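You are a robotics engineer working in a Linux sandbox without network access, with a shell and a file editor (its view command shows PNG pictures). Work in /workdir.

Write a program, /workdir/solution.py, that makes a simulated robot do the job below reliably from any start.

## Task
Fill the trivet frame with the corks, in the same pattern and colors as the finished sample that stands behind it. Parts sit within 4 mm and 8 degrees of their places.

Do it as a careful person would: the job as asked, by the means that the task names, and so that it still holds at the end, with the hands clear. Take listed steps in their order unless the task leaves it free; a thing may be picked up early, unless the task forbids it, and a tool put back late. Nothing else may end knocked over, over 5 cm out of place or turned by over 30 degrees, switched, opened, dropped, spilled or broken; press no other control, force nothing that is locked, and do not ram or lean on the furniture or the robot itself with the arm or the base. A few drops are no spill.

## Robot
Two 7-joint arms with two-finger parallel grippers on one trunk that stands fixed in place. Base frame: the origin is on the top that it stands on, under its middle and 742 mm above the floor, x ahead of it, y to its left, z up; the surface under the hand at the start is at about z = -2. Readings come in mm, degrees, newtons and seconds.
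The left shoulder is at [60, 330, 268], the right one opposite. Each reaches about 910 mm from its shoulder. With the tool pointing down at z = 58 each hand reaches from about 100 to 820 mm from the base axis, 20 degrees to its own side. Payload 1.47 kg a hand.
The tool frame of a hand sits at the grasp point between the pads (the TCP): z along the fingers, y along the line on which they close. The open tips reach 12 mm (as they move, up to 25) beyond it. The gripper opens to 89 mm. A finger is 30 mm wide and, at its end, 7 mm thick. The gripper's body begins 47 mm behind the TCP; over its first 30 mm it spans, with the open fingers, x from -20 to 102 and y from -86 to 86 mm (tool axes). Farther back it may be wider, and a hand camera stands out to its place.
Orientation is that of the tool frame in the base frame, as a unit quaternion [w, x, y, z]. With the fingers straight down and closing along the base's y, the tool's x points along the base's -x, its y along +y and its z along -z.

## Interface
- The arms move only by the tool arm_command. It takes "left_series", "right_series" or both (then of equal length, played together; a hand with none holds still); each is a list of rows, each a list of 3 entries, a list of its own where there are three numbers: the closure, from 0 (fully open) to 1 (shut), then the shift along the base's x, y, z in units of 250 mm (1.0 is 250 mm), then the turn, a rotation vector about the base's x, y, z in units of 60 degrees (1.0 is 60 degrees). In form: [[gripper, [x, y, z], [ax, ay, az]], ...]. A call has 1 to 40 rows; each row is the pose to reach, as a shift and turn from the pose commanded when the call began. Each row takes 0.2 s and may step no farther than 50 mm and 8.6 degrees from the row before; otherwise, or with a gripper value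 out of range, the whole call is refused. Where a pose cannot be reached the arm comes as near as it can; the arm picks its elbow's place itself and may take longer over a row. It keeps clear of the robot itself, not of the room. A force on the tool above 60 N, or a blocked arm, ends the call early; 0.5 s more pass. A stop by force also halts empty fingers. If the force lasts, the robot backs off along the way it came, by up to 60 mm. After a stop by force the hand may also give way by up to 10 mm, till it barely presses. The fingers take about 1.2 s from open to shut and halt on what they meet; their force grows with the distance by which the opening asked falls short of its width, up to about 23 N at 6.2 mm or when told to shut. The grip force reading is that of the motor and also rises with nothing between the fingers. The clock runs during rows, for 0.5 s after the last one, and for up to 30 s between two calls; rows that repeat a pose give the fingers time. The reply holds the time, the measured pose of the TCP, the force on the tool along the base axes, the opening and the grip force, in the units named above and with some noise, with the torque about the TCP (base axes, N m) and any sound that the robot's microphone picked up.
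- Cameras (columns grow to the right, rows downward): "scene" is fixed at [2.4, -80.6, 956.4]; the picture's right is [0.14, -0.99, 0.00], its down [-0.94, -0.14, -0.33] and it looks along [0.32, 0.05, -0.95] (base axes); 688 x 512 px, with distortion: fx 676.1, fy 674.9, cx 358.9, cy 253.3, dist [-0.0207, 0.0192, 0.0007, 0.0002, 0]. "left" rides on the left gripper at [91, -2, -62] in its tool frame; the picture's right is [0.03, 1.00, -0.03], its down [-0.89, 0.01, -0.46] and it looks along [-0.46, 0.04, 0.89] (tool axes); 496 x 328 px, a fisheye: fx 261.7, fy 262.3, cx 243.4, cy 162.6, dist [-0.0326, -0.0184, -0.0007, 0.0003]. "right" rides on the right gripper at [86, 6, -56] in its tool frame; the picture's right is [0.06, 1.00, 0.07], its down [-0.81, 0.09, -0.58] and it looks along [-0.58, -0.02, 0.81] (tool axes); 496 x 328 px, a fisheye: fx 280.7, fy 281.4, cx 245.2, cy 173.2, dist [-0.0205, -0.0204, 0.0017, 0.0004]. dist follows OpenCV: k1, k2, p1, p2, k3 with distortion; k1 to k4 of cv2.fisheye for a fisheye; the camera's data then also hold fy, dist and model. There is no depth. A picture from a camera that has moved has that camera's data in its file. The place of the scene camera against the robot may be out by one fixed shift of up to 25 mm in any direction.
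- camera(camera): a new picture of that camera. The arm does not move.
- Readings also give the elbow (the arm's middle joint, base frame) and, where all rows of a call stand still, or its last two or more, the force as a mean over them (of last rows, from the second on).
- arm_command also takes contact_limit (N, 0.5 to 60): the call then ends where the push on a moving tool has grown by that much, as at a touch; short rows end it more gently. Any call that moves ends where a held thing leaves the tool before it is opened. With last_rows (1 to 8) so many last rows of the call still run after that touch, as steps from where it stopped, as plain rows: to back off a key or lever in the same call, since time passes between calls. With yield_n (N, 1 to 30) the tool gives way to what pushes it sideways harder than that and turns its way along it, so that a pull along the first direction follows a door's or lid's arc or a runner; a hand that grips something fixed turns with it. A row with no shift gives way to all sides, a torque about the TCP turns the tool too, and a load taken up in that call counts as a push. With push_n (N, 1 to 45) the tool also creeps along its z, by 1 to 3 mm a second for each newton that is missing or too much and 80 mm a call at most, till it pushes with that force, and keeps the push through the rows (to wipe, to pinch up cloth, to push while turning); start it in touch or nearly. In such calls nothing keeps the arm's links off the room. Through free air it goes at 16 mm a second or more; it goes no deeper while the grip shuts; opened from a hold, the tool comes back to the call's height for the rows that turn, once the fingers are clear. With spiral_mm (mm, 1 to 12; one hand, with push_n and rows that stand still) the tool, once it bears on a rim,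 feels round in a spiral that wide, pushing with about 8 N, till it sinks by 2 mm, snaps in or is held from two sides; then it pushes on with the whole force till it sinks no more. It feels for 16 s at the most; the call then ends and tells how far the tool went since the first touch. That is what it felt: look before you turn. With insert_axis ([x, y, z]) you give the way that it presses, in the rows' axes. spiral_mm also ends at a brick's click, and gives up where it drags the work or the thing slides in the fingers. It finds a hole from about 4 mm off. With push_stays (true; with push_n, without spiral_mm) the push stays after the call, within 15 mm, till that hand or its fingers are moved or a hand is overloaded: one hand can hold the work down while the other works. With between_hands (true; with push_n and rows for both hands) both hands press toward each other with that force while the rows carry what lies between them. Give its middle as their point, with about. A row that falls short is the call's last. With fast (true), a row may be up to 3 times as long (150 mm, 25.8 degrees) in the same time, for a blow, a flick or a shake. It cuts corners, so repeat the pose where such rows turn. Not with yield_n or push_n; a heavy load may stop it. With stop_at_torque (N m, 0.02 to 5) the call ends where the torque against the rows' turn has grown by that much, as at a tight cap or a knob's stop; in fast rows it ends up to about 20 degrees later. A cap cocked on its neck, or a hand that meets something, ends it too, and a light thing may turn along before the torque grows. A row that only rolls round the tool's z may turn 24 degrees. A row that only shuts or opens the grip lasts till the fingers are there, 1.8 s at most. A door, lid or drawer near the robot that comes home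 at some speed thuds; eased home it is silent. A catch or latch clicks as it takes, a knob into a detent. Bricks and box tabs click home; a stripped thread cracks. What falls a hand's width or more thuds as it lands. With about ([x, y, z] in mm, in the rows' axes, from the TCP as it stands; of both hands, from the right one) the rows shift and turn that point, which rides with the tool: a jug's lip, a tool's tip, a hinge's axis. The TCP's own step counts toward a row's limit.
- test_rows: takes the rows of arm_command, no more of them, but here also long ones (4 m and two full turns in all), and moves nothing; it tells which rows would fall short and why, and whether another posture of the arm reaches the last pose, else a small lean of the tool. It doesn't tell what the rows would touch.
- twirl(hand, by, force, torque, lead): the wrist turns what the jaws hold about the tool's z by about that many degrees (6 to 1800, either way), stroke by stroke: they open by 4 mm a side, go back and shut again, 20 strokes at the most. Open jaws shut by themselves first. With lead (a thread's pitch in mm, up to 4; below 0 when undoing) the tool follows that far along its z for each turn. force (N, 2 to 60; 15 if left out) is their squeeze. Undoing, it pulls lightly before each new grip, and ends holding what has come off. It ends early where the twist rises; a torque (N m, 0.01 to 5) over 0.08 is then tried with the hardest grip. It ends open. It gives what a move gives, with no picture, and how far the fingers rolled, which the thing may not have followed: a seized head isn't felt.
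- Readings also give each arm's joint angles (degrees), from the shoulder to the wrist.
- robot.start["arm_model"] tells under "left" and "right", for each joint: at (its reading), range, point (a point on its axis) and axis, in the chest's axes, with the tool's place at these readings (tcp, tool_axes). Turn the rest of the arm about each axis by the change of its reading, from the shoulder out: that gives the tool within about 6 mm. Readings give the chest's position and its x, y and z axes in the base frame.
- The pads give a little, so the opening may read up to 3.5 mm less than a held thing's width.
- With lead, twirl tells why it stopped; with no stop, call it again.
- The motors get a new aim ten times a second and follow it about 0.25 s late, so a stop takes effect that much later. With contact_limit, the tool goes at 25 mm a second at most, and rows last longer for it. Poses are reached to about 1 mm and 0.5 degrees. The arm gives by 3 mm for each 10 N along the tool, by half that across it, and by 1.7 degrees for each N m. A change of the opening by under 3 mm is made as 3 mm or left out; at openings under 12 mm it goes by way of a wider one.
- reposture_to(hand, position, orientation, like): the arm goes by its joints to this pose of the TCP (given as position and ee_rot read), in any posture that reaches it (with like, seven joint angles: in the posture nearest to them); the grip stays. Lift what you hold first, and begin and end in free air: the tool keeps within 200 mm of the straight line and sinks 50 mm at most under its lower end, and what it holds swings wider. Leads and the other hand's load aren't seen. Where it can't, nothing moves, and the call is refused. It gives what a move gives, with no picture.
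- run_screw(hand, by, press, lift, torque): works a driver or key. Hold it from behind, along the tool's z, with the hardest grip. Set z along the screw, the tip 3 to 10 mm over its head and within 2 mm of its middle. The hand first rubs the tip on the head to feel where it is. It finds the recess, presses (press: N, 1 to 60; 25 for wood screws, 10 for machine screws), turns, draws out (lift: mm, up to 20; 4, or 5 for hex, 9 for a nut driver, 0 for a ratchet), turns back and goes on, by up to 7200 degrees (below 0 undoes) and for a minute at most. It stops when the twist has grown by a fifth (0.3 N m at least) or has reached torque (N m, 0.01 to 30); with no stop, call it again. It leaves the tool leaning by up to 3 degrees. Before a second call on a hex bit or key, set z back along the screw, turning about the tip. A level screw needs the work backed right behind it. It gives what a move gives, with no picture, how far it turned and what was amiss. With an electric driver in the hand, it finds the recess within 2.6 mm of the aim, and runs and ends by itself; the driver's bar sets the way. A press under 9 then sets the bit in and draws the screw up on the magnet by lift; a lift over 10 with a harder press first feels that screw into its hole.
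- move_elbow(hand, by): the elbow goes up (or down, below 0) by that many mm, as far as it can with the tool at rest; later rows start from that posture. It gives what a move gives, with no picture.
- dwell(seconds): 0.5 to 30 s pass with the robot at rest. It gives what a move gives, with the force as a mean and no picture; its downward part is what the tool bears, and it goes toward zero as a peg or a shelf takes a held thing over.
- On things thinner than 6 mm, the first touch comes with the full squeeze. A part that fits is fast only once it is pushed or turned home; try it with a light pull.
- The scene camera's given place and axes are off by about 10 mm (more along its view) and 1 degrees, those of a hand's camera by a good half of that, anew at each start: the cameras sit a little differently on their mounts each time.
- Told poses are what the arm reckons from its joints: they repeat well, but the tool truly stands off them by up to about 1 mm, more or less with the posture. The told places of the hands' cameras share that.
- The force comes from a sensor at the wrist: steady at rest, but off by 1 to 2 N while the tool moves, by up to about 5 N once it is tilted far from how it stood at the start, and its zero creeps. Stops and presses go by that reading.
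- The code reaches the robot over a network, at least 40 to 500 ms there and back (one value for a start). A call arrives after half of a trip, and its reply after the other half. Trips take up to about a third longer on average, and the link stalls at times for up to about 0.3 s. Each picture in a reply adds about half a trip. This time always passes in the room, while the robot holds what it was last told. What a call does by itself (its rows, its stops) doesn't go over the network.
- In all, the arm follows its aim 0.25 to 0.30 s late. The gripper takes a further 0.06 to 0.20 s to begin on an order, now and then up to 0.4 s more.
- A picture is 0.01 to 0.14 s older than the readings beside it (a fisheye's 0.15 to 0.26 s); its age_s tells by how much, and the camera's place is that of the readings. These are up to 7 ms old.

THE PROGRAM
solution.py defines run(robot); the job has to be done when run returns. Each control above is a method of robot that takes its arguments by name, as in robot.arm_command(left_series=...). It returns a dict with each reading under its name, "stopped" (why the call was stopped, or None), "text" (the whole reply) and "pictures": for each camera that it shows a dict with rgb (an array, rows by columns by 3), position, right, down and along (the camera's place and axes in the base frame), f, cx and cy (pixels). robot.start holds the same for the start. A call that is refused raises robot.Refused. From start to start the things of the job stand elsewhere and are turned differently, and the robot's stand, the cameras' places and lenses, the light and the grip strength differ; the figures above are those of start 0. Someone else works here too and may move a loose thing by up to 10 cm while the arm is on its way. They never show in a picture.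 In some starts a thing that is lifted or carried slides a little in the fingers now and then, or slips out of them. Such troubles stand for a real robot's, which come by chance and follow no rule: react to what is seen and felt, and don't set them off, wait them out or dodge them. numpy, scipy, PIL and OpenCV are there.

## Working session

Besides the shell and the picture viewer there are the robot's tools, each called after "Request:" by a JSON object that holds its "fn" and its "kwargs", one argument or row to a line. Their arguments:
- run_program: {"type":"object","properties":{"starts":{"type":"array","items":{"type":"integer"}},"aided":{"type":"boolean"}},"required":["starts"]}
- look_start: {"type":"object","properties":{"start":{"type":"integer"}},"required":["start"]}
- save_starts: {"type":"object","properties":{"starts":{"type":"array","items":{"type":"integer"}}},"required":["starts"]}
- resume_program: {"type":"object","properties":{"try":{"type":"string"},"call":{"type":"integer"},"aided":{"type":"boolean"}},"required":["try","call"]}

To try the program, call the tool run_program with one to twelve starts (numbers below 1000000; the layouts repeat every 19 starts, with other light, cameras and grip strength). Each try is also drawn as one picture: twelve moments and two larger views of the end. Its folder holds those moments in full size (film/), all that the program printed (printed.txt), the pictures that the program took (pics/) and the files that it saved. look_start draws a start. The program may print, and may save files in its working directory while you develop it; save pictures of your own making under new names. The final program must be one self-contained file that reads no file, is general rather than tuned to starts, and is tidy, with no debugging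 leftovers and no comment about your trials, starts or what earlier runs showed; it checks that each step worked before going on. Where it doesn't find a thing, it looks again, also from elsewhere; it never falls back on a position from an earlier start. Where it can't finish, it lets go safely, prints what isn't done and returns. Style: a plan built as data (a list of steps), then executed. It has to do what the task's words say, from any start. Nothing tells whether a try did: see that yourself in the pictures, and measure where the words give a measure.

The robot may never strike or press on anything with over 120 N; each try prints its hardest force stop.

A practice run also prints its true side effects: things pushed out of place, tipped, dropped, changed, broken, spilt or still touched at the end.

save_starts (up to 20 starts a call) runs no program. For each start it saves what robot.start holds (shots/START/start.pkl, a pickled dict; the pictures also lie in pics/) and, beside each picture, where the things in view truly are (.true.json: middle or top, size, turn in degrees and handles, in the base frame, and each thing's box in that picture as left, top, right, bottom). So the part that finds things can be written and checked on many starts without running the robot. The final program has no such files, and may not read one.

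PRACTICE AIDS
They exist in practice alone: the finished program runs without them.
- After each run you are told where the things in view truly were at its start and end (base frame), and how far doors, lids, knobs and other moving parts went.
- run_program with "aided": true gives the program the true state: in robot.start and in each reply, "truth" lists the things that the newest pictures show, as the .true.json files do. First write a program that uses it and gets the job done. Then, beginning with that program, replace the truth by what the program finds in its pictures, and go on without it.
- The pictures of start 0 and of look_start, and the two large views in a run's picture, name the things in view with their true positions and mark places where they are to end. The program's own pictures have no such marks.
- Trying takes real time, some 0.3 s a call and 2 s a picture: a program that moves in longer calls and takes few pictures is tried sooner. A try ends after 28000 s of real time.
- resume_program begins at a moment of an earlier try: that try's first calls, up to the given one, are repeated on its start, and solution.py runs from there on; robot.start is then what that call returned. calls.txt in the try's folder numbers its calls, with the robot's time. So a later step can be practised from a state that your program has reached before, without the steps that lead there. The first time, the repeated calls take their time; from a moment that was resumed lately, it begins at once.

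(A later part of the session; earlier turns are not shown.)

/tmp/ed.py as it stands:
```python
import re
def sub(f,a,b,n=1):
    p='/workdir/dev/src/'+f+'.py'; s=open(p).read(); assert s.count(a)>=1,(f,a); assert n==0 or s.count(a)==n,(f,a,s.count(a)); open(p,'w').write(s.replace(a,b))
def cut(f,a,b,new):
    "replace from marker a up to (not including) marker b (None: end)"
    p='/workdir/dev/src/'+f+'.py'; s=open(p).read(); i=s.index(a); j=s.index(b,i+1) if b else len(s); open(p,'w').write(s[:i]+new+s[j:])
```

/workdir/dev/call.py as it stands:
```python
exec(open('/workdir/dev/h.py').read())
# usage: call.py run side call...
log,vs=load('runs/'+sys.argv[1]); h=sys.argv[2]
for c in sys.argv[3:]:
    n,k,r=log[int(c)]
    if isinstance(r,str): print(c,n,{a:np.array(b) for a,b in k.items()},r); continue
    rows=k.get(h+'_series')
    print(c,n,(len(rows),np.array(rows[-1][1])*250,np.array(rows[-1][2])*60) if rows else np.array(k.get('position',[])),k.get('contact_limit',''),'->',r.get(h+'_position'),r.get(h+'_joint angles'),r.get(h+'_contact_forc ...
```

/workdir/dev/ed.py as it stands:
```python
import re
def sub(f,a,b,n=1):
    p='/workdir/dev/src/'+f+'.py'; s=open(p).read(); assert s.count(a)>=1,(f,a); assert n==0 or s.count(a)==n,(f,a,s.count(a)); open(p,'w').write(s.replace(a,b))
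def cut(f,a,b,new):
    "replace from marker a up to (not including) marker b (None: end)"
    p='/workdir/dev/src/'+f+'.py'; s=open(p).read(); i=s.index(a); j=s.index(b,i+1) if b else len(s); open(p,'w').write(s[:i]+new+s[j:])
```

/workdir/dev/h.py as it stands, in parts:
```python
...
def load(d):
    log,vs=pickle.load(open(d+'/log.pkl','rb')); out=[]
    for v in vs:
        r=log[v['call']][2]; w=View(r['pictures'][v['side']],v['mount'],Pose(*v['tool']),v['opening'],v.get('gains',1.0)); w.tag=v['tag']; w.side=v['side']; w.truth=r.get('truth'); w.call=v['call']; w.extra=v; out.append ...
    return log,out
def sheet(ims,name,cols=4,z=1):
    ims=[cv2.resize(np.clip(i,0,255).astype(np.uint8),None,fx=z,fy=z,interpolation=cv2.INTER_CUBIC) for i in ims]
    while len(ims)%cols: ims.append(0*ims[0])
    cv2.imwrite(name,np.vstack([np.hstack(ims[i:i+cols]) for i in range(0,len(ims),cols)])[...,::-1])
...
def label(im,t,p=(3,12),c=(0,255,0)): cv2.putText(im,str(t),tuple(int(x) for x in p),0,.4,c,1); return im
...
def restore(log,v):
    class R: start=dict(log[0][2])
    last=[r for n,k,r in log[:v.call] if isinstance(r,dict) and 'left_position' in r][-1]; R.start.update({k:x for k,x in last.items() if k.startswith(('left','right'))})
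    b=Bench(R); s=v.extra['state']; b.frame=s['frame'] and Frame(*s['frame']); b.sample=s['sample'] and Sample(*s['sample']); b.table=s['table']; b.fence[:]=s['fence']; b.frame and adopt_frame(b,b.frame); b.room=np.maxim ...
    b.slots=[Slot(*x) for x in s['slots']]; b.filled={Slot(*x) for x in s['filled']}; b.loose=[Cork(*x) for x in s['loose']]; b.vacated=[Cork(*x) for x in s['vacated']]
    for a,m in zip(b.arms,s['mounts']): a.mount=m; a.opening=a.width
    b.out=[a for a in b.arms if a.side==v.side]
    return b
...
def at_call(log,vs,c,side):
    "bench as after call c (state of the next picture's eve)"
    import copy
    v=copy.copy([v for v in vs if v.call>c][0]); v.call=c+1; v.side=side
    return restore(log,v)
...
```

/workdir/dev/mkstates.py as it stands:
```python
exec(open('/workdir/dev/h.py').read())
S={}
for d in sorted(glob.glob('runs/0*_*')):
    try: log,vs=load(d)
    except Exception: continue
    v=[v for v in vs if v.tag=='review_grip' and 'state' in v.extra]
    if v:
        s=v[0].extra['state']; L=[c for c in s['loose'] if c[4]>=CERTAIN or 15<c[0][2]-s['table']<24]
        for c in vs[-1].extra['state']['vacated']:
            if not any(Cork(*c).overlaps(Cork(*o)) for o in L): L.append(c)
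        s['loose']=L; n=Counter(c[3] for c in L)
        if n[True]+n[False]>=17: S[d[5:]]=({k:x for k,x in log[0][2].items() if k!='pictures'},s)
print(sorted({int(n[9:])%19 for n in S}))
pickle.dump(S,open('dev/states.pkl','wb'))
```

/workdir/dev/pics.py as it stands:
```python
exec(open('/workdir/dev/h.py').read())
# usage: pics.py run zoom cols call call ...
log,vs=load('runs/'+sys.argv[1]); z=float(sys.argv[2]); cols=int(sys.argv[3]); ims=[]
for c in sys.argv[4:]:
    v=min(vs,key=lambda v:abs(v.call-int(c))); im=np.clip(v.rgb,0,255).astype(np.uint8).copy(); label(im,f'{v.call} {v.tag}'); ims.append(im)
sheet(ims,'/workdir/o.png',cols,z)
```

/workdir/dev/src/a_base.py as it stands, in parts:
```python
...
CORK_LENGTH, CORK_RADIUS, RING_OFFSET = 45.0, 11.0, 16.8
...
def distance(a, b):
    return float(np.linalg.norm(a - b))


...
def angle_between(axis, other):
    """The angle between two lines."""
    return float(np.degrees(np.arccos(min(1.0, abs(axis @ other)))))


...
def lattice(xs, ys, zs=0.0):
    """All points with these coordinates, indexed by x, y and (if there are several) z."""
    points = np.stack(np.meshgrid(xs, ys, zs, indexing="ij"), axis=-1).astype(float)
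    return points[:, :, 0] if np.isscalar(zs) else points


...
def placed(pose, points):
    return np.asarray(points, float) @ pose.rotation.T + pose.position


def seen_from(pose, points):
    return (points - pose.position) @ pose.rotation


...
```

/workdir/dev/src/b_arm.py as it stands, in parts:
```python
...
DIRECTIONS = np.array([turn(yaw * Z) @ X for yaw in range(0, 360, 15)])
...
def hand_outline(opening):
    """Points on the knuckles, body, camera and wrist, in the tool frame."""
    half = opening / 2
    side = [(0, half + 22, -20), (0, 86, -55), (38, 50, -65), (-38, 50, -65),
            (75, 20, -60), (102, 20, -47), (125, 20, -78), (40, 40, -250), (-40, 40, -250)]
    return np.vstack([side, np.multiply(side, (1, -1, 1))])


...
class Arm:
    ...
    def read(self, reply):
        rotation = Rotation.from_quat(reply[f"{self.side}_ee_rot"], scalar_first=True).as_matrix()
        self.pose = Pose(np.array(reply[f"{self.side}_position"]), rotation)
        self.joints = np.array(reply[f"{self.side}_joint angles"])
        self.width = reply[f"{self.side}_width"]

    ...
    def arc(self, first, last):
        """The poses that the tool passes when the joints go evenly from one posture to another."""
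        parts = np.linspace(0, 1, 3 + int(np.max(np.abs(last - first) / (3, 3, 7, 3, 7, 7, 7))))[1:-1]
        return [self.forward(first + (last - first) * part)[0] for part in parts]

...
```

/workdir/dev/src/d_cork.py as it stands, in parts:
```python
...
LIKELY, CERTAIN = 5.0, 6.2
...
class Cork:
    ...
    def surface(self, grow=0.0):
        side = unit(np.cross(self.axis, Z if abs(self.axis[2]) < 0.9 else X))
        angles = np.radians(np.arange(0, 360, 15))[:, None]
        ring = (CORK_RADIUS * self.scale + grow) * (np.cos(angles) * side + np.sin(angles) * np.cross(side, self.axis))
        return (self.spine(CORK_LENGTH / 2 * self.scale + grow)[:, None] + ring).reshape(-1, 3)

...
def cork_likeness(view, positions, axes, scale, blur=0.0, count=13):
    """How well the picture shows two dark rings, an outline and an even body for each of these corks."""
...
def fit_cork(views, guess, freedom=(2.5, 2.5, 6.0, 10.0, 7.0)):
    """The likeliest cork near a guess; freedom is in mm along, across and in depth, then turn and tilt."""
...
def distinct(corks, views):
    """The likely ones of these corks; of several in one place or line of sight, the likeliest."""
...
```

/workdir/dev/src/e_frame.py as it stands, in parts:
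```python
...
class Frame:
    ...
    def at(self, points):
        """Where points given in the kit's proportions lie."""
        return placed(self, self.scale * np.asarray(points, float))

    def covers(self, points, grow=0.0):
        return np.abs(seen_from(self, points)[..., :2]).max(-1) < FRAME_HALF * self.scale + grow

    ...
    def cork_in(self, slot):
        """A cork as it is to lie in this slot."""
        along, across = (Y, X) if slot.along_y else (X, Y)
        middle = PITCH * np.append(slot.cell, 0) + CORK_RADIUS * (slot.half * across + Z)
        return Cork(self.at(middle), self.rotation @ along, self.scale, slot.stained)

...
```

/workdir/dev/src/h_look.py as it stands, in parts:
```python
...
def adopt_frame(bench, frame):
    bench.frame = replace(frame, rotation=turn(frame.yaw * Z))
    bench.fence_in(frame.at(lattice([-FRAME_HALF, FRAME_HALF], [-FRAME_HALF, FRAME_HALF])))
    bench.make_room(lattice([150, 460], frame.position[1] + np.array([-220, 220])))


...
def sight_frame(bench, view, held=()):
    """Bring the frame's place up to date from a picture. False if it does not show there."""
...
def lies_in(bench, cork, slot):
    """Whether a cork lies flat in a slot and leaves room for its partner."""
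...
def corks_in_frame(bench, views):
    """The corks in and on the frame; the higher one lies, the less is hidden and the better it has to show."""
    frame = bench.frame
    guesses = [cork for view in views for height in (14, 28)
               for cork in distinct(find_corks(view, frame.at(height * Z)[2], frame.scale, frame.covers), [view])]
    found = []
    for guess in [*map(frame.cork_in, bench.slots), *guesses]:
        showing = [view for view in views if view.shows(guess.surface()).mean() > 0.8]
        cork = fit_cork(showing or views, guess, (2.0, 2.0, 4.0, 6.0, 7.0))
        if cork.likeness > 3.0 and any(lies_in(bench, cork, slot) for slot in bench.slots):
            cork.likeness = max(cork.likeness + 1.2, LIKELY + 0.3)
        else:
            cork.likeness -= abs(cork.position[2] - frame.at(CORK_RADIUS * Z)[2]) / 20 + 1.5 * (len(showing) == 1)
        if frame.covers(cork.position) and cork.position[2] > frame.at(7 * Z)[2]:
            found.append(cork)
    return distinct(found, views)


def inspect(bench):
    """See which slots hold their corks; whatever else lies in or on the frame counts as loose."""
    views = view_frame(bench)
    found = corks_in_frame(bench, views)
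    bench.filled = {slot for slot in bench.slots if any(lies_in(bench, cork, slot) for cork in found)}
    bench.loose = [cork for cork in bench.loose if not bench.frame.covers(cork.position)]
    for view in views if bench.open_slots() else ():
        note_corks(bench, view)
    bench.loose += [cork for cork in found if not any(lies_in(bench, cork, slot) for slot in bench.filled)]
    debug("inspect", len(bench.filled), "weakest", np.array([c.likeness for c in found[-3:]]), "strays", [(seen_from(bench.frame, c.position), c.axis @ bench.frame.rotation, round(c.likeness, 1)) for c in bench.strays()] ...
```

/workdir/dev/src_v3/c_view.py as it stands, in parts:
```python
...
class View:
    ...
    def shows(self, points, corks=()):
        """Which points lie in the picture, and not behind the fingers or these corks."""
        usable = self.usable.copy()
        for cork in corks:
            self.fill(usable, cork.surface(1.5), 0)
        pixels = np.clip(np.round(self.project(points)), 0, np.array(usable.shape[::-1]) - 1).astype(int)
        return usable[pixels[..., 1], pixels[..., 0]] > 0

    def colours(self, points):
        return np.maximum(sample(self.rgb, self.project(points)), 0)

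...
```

View /workdir/o.png

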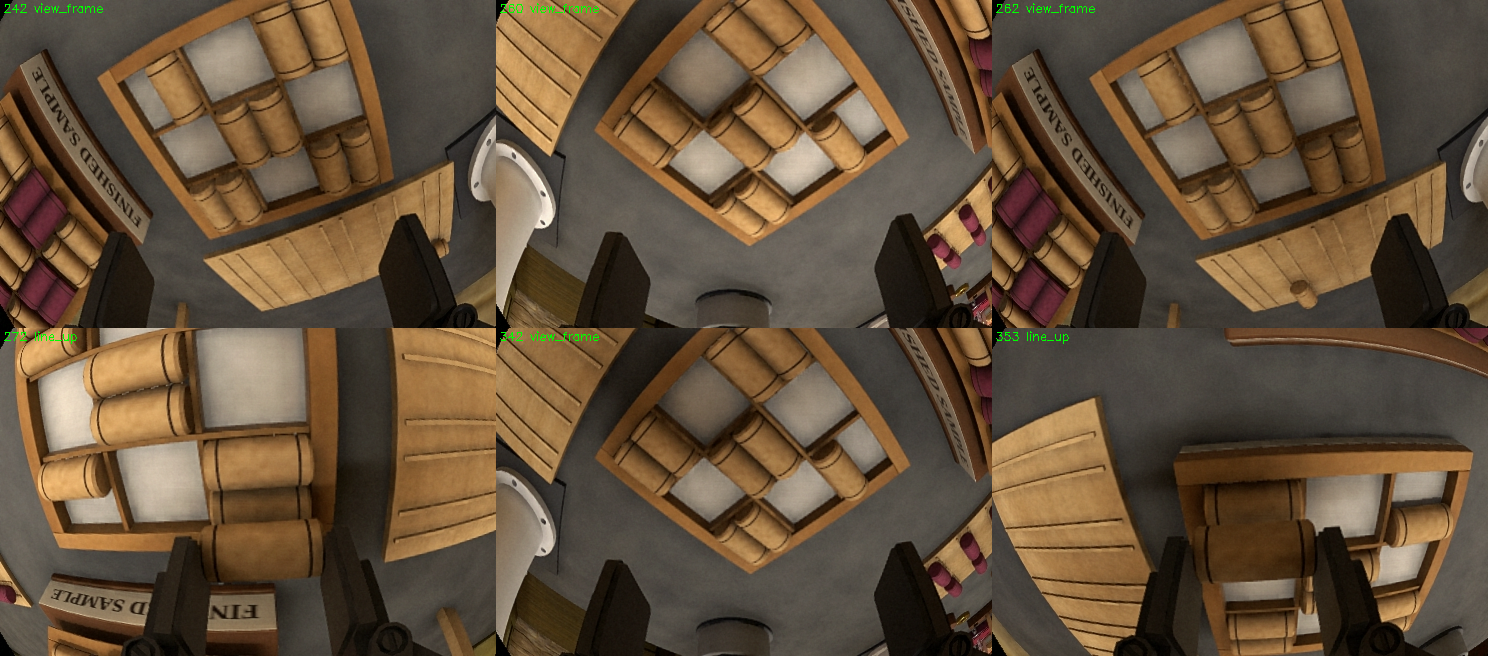

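```bash
cd /workdir && export OMP_NUM_THREADS=1 OPENBLAS_NUM_THREADS=1; cat dev/insp.py; cat > /tmp/t14.py <<'E'
exec(open('/workdir/dev/h.py').read())
log,vs=load('runs/020_start214')
for c in (242,262,292,305,344,372):
    V=[v for v in vs if v.tag=='view_frame' and v.call<=c][-2:]
    b=restore(log,[v for v in vs if v.call>c][0])
    for s in [s for s in b.slots if s.cell==(1,1)]:
        g=b.frame.cork_in(s); k=fit_cork(V,g,(2.0, 2.0, 4.0, 6.0, 7.0))
        print(c,s.half,[round(v.shows(g.surface()).mean(),2) for v in V],(k.position-g.position)@b.frame.rotation,round(angle_between(k.axis,g.axis),1),round(k.likeness,1),np.array([cork_likeness(v,k.position[None],k.axis[None],k.scale)[0] for v in V]),np.array([fit_cork([v],g,(2.0, 2.0, 4.0, 6.0, 7.0)).likeness for v in V]),lies_in(b,k,s))
    print('   ',[(seen_from(b.frame,k.position),round(k.likeness,1)) for k in corks_in_frame(b,V) if distance(k.position,g.position)<30])
E
python /tmp/t14.py | sed 's/np.float64//g;s/array//g'
```

```text
exec(open('/workdir/dev/h.py').read())
rows=[];emp=[];ims=[]
for d in sorted(sum([glob.glob('runs/'+a+'*') for a in sys.argv[1:]],[])):
    log,vs=load(d); w=[v for v in vs if v.tag=='view_frame']
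    pairs=[(a,b) for a,b in zip(w,w[1:]) if b.call-a.call<5][::1]
    if len(pairs)>4: pairs=pairs[:3]+pairs[-1:]
    for p in pairs:
        b=restore(log,p[0]); P=[];S=[]
        for v in p: ok=sight_frame(b,v); P.append(b.frame.position); S.append(round(float(b.frame.support),2))
        adopt_frame(b,replace(b.frame,position=np.mean(P,0))); R=[]
        for s in b.slots:
            m=b.frame.cork_in(s); c=fit_cork(p,m,(2.0,2.0,4.0,6.0,7.0)); e=c.position-m.position
            r=[e@m.axis,e@np.cross(Z,m.axis),e[2],angle_between(c.axis,m.axis),c.likeness]
            (R if s in b.filled else emp).append(r)
        rows+=R; R=np.array(R)
        if len(R): print(d[5:],p[0].call,p[0].side,len(R),S,P[0]-P[1],'mean',R.mean(0),'max',np.abs(R).max(0)[:4],'min',R[:,4].min().round(1))
    if pairs: ims+=[v.rgb for v in pairs[-1]]
emp=np.array(emp); print('empty',emp[np.argsort(-emp[:,4])[:8]])
sheet(ims[:6],'o.png',3)
242 -1 [(0.98), (1.0)] [-0.33 -0.08  0.87] 1.2 8.2 [9.71 6.64] [10.    6.87] True
242 1 [(0.67), (1.0)] [-0.17 -0.56  1.38] 0.9 5.2 [5.65 4.73] [5.83 5.16] True
    [(([37.77, 48.96, 11.81]), 9.4), (([61.56, 51.32,  9.12]), 6.4)]
262 -1 [(0.98), (1.0)] [-0.28  0.18  0.29] 0.2 9.0 [10.63  7.42] [10.79  7.74] True
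262 1 [(0.71), (1.0)] [-0.04 -0.35  0.58] 0.4 5.8 [6.26 5.25] [6.33 5.77] True
    [(([37.81, 49.22, 11.23]), 10.2)]
292 -1 [(0.99), (1.0)] [-0.69  0.2   0.43] 0.2 8.5 [10.15  6.83] [10.53  7.05] True
292 1 [(0.71), (1.0)] [-0.59 -0.36  0.47] 0.9 5.7 [6.   5.33] [6.21 5.7 ] True
    [(([37.4 , 49.27, 11.34]), 9.7), (([60.8 , 49.21, 11.04]), 6.9)]
305 -1 [(1.0), (0.98)] [-0.94  0.25  0.26] 0.8 8.5 [ 6.19 10.8 ] [ 6.43 10.86] True
305 1 [(1.0), (0.7)] [-0.9  -0.4   0.34] 0.9 5.8 [5.37 6.26] [6.13 6.36] True
    [(([37.16, 49.29, 11.2 ]), 9.7)]
344 -1 [(0.98), (1.0)] [-0.91  0.18  0.53] 0.5 8.5 [10.43  6.5 ] [10.45  7.  ] True
344 1 [(0.68), (1.0)] [-0.44 -0.32  0.85] 1.1 5.4 [5.6  5.17] [5.64 6.01] True
    [(([37.19, 49.23, 11.47]), 9.7)]
372 -1 [(0.98), (1.0)] [-0.4   0.32  0.26] 1.0 7.8 [9.9  5.77] [9.87 6.4 ] True
372 1 [(0.7), (1.0)] [-0.07 -0.45  0.55] 0.7 5.7 [5.78 5.55] [5.87 5.95] True
    [(([37.76, 49.37, 11.29]), 9.1)]
```

```bash
cd /workdir && export OMP_NUM_THREADS=1 OPENBLAS_NUM_THREADS=1; cat > /tmp/e9.py <<'E'
exec(open('/workdir/dev/ed.py').read())
cut('h_look','''    found = []
    for guess in [*map''','def inspect','''    trials = [(views, frame.cork_in(slot)) for slot in bench.slots]
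    for guess in [*map(frame.cork_in, bench.slots), *guesses]:
        showing = [view for view in views if view.shows(guess.surface()).mean() > 0.8] or views
        if guess in guesses or showing != views:
            trials.append((showing, guess))
    found = []
    for showing, guess in trials:
        cork = fit_cork(showing, guess, (2.0, 2.0, 4.0, 6.0, 7.0))
        if cork.likeness > 3.0 and any(lies_in(bench, cork, slot) for slot in bench.slots):
            cork.likeness = max(cork.likeness + 1.2, LIKELY + 0.3)
        else:
            cork.likeness -= abs(cork.position[2] - frame.at(CORK_RADIUS * Z)[2]) / 20 + 1.5 * (len(showing) == 1)
        if frame.covers(cork.position) and cork.position[2] > frame.at(7 * Z)[2]:
            found.append(cork)
    return distinct(found, views)


''')
E
python /tmp/e9.py; cat > dev/insp.py <<'E'
"usage: insp.py part prefix...: redo all recorded inspections"
exec(open('/workdir/dev/h.py').read())
for d in sorted(sum([glob.glob('runs/'+a+'*') for a in sys.argv[2:]],[]))[int(sys.argv[1])::2]:
    log,vs=load(d); pairs=[(a,b) for a,b,c in zip(vs,vs[1:],vs[2:]+vs[:1]) if a.tag==b.tag=='view_frame'!=c.tag]; out=[]
    for p in pairs[:6]+pairs[6:][-1:]:
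        b=restore(log,p[0]); P=[];S=[]
        for v in p: ok=sight_frame(b,v); P.append(b.frame.position); S.append(b.frame.support)
        adopt_frame(b,replace(b.frame,position=np.mean(P,0))); F=corks_in_frame(b,list(p))
        now={s for s in b.slots if any(lies_in(b,c,s) for c in F)}; st=len(F)-len(now)
        out.append(f"{p[1].call}:{len(now)}"+(f"-{len(b.filled-now)}" if b.filled-now else '')+(f"s{st}" if st else '')+(f"({F[-1].likeness:.1f})" if F and F[-1].likeness<5.6 else '')+(f"[{min(S):.2f}]" if min(S)<.65 else ''))
    print(d[5:],*out,flush=True)
E
python dev/insp.py 0 014 015 018 020 > /tmp/k0 & python dev/insp.py 1 014 015 018 020 > /tmp/k1; wait; cat /tmp/k0 /tmp/k1
```

```text
014_start69 365:18
014_start72 351:16 385:18
014_start74 339:15 388:18
015_start100 203:7 290:11 407:18
015_start102 247:8 451:15 500:18
015_start104 266:7 453:18
015_start113 170:6 311:15 360:18
018_start203 407:18
018_start213 128:3 219:7 316:11 435:18
018_start217 141:2 187:4 254:5 272:5
020_start209 90:0 398:18
020_start211 135:4 178:6 230:8 312:9 355:10 401:12 725:17
020_start214 242:9 262:9 292:9 327:9s1 344:9 372:9 670:18
020_start217 344:11 472:18[0.54]
014_start70 416:17 435:18
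014_start73 195:7 291:8 451:18
014_start79 109:1 163:4 368:14 448:18
015_start101 404:18
015_start103 186:7 319:13 420:18
015_start109 292:11(5.3) 372:15 414:17(5.4) 465:17(5.3) 498:18(5.5) 554:18
015_start96 198:5(5.3) 420:18
018_start212
018_start216 107:1 227:7 323:9 366:9 406:9 446:9 1280:17
018_start237 136:3 371:17 390:18
020_start210 200:6 208:6 411:18
020_start212 426:18
020_start215 280:11 393:18
020_start219 152:4s1 169:4 276:9 382:14 446:18
```

```bash
cd /workdir && export OMP_NUM_THREADS=1 OPENBLAS_NUM_THREADS=1; cat > /tmp/t15.py <<'E'
exec(open('/workdir/dev/h.py').read())
for d in sorted(glob.glob('runs/0[12]*')):
    if 'REFUSED' not in open(d+'/printed.txt').read(): continue
    log,vs=load(d); seen=0
    for i,(n,k,r) in enumerate(log):
        if isinstance(r,str) and seen<3:
            seen+=1; b=at_call(log,vs,i-1,k['hand']); a=b.out[0]; last=np.array(k['like']); arc=a.arc(a.joints,last)
            near=min(np.linalg.norm((placed(p,hand_outline(a.width))-a.shoulder)[:,:2],axis=1).min() for p in arc)
            print(d[5:],i,k['hand'][0],np.round(a.pose.position).astype(int),np.round(k['position']).astype(int),np.round(a.joints).astype(int),np.round(last).astype(int),round(near))
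E
python /tmp/t15.py
```

```text
012_start60 277 r [ 320 -330  520] [121 155  92] [  0 -28   0  93   0 115   0] [ 84  17   0 119  -2  48  68] 239
015_start102 242 r [ 320 -330  520] [438 255 360] [  0 -28   0  93   0 115   0] [ 62  42  11  43 -36  86  63] 238
015_start102 311 r [ 320 -330  520] [  7 114 335] [  0 -28   0  93   0 115   0] [ 97  12   0  83   0 105  40] 232
015_start109 444 r [ 320 -330  520] [  2 112 329] [  0 -28   0  93   0 115   0] [ 97  12   0  84   0 104   8] 233
015_start96 413 r [396 217  97] [ 320 -330  520] [ 56  41   4  80  -3  58 -43] [  0 -28   0  93   0 115   0] 244
018_start213 67 r [400  55 341] [155 144 218] [44  7  5 90 -1 83 49] [ 79  11   0 103   0  76  37] 438
020_start210 404 r [396 218  96] [ 320 -330  520] [ 55  42   5  79  -4  60 -43] [  0 -28   0  93   0 115   0] 244
020_start211 217 l [213 325  58] [389  81  71] [-70 -22  79 157  17  70 159] [  37    5    0  140    0   35 -103] 110
020_start214 251 l [217 392  90] [283 294  90] [-20 -34   8 170  -3  62 160] [   0  -32   -8  171   20   49 -123] 96
```

```bash
cd /workdir && export OMP_NUM_THREADS=1 OPENBLAS_NUM_THREADS=1; p() { grep -v '^$' runs/$1/printed.txt | sed 's/array//g' | awk -F'[][]' -v a=$2 -v b=$3 '$2>=a && $2<=b' | grep -v "free the\|inspect the" | cut -c1-170; }; p 020_start209 80 84; python dev/call.py 020_start209 left 83 84 85| sed 's/array//g' | cut -c1-200; p 020_start210 188 215;  python dev/call.py 020_start210 left 193 194 202 203 | sed 's/array//g' | cut -c1-200; python dev/pics.py 020_start210 1 3 143 175 192 202 211 247
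```

```text
[82]     pick right [343.4 264.9  17. ] 8.8 z [ 0.  0. -1.] True [ 0.   0.  27.4] 56
[84]   the fingers met something on their way down
83 arm_command [] 4.5 -> [320.4, 330.4, 520.1] [1.0, -28.2, -0.6, 93.0, -0.2, 115.3, 0.2] [-0.2, 0.4, -0.5] 88.9 []
84 arm_command [] 2.5 -> [320.4, 330.4, 520.1] [1.0, -28.2, -0.6, 93.0, -0.2, 115.3, 0.2] [-0.3, 0.2, -0.4] 88.9 ["l changed by as much as was asked; the commanded pose now lies on the row's line, as 
85 arm_command []  -> [320.4, 330.4, 520.1] [1.0, -28.2, -0.6, 93.0, -0.2, 115.3, 0.2] [-0.3, 0.3, -0.3] 88.9 []
[189]       check [-0.3 -0.7  0.5] 0.6 10.5 0.87
[189] fill plain slot A of cell (1, 1)
[192]     pick left [474.5 401.4  12.4] 10.1 z [ 0.2  0.  -1. ] True [ 0.  -0.  27.4] 56
[194]   the fingers met something on their way down
[200]     inspect 6 weakest [8.4 8.1 7.4] strays [] 0.93
[200] fill plain slot A of cell (1, 1)
[203]     pick left [463.6 481.2  12.6] 10.4 z [-0.2 -0.  -1. ] True [ 0.   0.  27.4] 56
[203]   the left arm cannot go straight there
[208]     inspect 6 weakest [8.2 7.9 7.6] strays [] 0.89
[208] fill plain slot A of cell (1, 1)
[211]     not as expected [243.2 397.7   4.6] 8.2
[213]     pick left [474.5 401.5  12.2] 9.4 z [-0.2 -0.  -1. ] True [ 0.  -0.  27.4] 56
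193 arm_command (2, ([  6.38,   4.25, -24.69]), ([ 0.  , -0.  , -1.85])) 4.5 -> [465.3, 400.4, 61.4] [1.8, 2.7, -11.4, 149.5, 3.3, 18.0, -5.4] [0.3, 0.0, -0.2] 56.0 []
194 arm_command (11, ([  3.79,   0.47, -21.67]), ([0., 0., 0.])) 2.5 -> [469.2, 400.4, 43.9] [1.5, 6.5, -10.5, 149.1, 6.2, 14.5, -7.5] [0.2, 0.3, -0.2] 56.0 ["l changed by as much as was asked; the co
202 reposture_to [449.33 480.63  88.33]  -> [449.0, 480.6, 87.9] [-20.2, -0.9, -1.4, 147.4, 6.0, 24.0, 159.4] [0.1, 0.4, -0.1] 56.0 []
203 camera []  -> None None None None []
```

View /workdir/o.png

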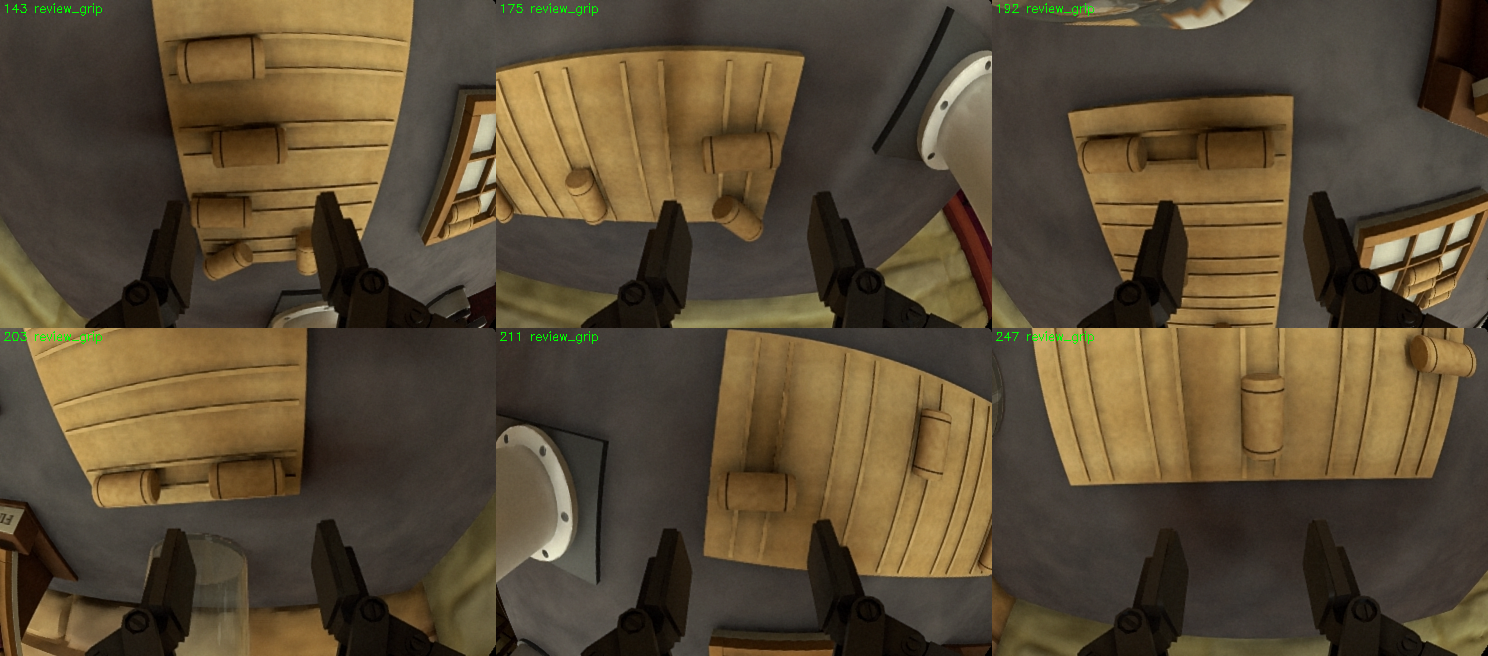

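```bash
cd /workdir && export OMP_NUM_THREADS=1 OPENBLAS_NUM_THREADS=1; cat > dev/maps.py <<'E'
"ground maps of layouts with fence (green), +85 (yellow), room+85 (red)"
exec(open('/workdir/dev/h.py').read())
S=pickle.load(open('/workdir/dev/states.pkl','rb')); ims=[]
names=dict(sorted({int(n[9:])%19:n for n in S}.items()))
for k in map(int,sys.argv[1:]):
    log,vs=load('runs/'+names[k]); b=restore(log,vs[-1])
    g=lattice(np.arange(800,0,-3.),b.frame.position[1]+np.arange(720,-720,-3.),b.table)
    V=[v for v in vs if v.tag in('survey','read_pattern','find_frame')][:8]
    W=np.array([v.shows(g)*(seen_from(v.camera,g)[...,2]>0)/np.linalg.norm(g-v.camera.position,axis=-1) for v in V]); C=np.array([v.colours(g) for v in V])
    im=np.take_along_axis(C,W.argmax(0)[None,...,None],0)[0]*(W.max(0)>0)[...,None]*1.2
    F=(g@DIRECTIONS.T-b.fence).max(-1); R=(g@DIRECTIONS.T-b.room).max(-1)
    im[abs(F)<1.5]=(0,255,0); im[abs(R-85)<1.5]=(255,0,0); im[abs(F-85)<1.5]=(255,255,0)
    ims.append(label(np.clip(im,0,255).astype(np.uint8).copy(),k))
sheet(ims,'o.png',3)
E
python dev/mkstates.py; python dev/maps.py 0 1 2 3 4 5 6 7 8; cp o.png o2.png; python dev/maps.py 9 10 11 12 13 14 15 16 17 18
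```

```text
[0, 1, 2, 3, 4, 5, 6, 7, 8, 9, 10, 11, 12, 13, 14, 15, 16, 17, 18]
```

View /workdir/o2.png

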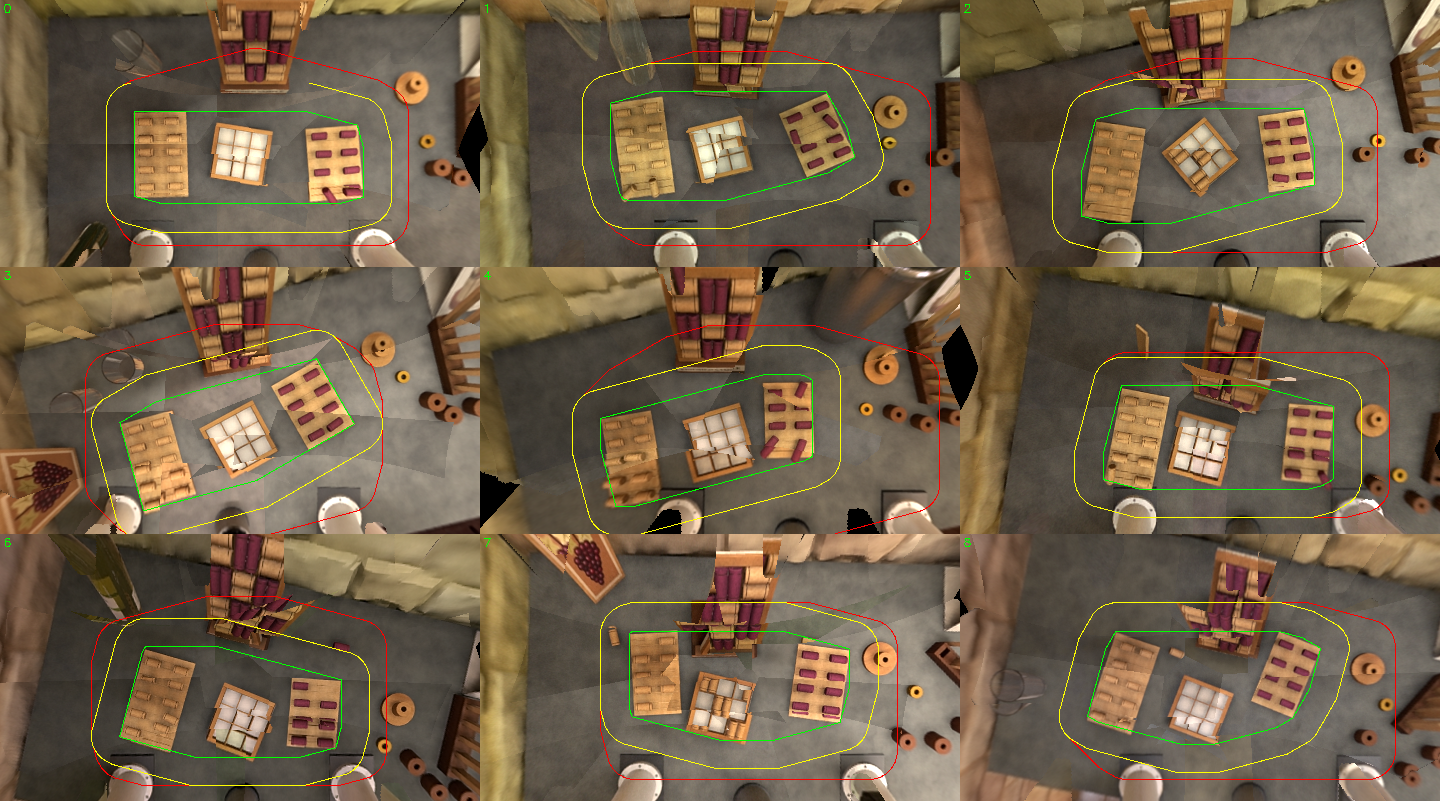

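View /workdir/o.png

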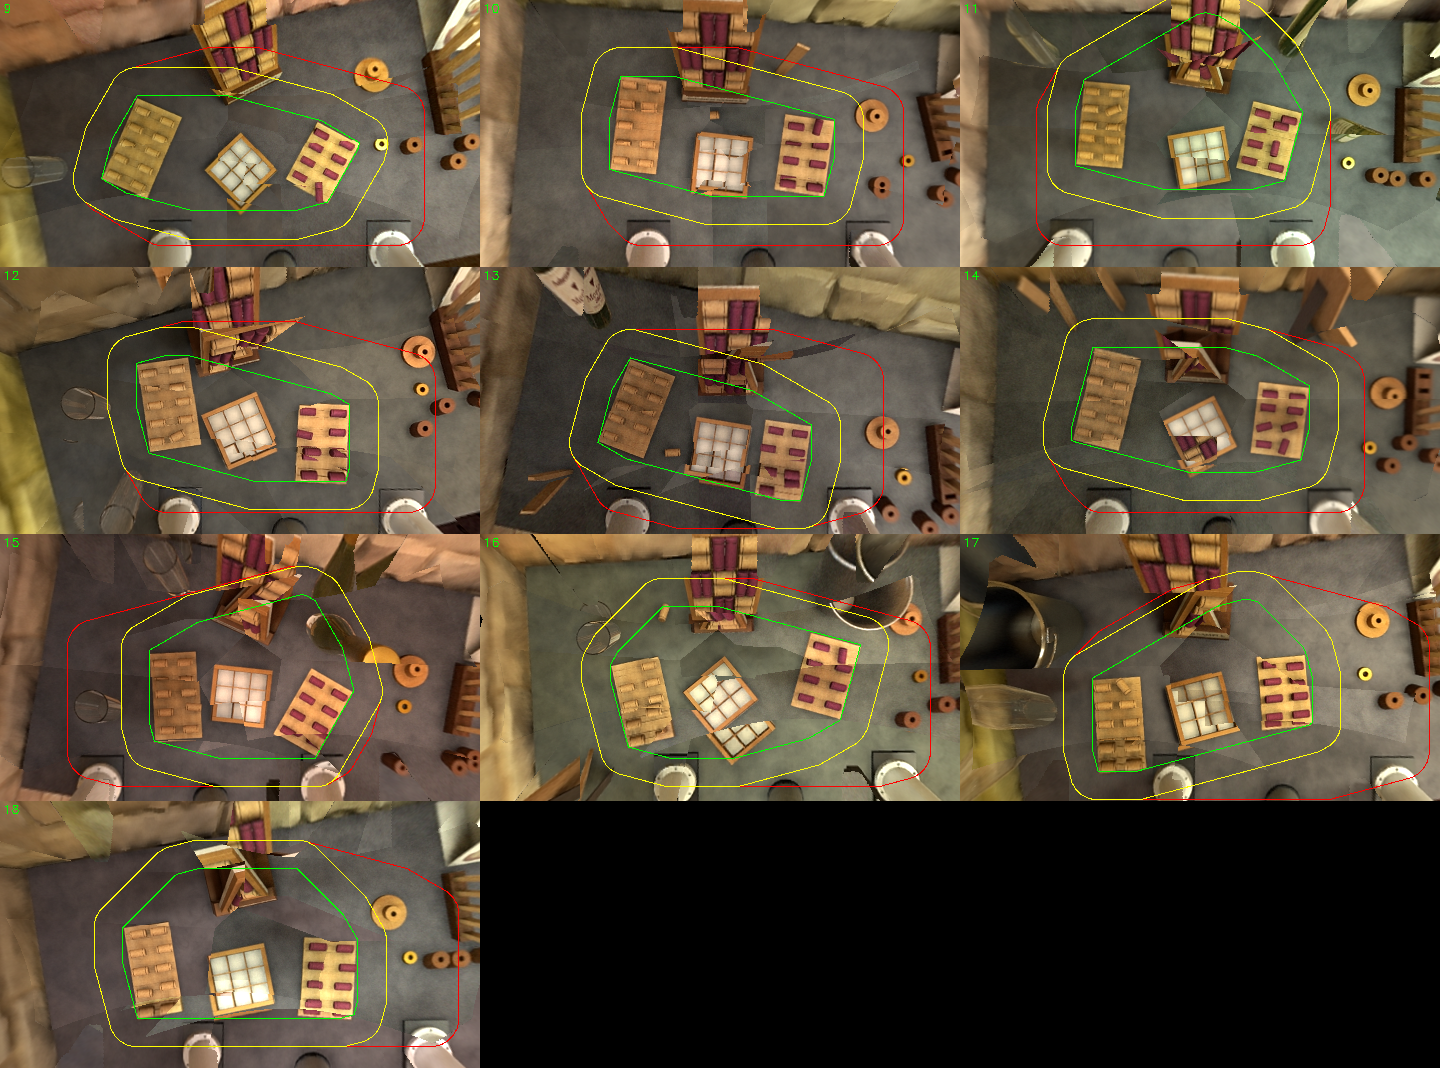

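```bash
cd /workdir && wc -l dev/src/*.py && cat dev/build.sh
```

```text
  129 dev/src/a_base.py
  190 dev/src/b_arm.py
  124 dev/src/c_view.py
  126 dev/src/d_cork.py
  165 dev/src/e_frame.py
   76 dev/src/f_sample.py
  196 dev/src/g_cell.py
  290 dev/src/h_look.py
  246 dev/src/i_hand.py
  161 dev/src/j_job.py
 1703 total
#!/bin/sh
cd /workdir; cat dev/src/*.py "$@" > solution.py; python -m pyflakes solution.py 2>/dev/null; python -c "import ast;ast.parse(open('/workdir/solution.py').read())"
```

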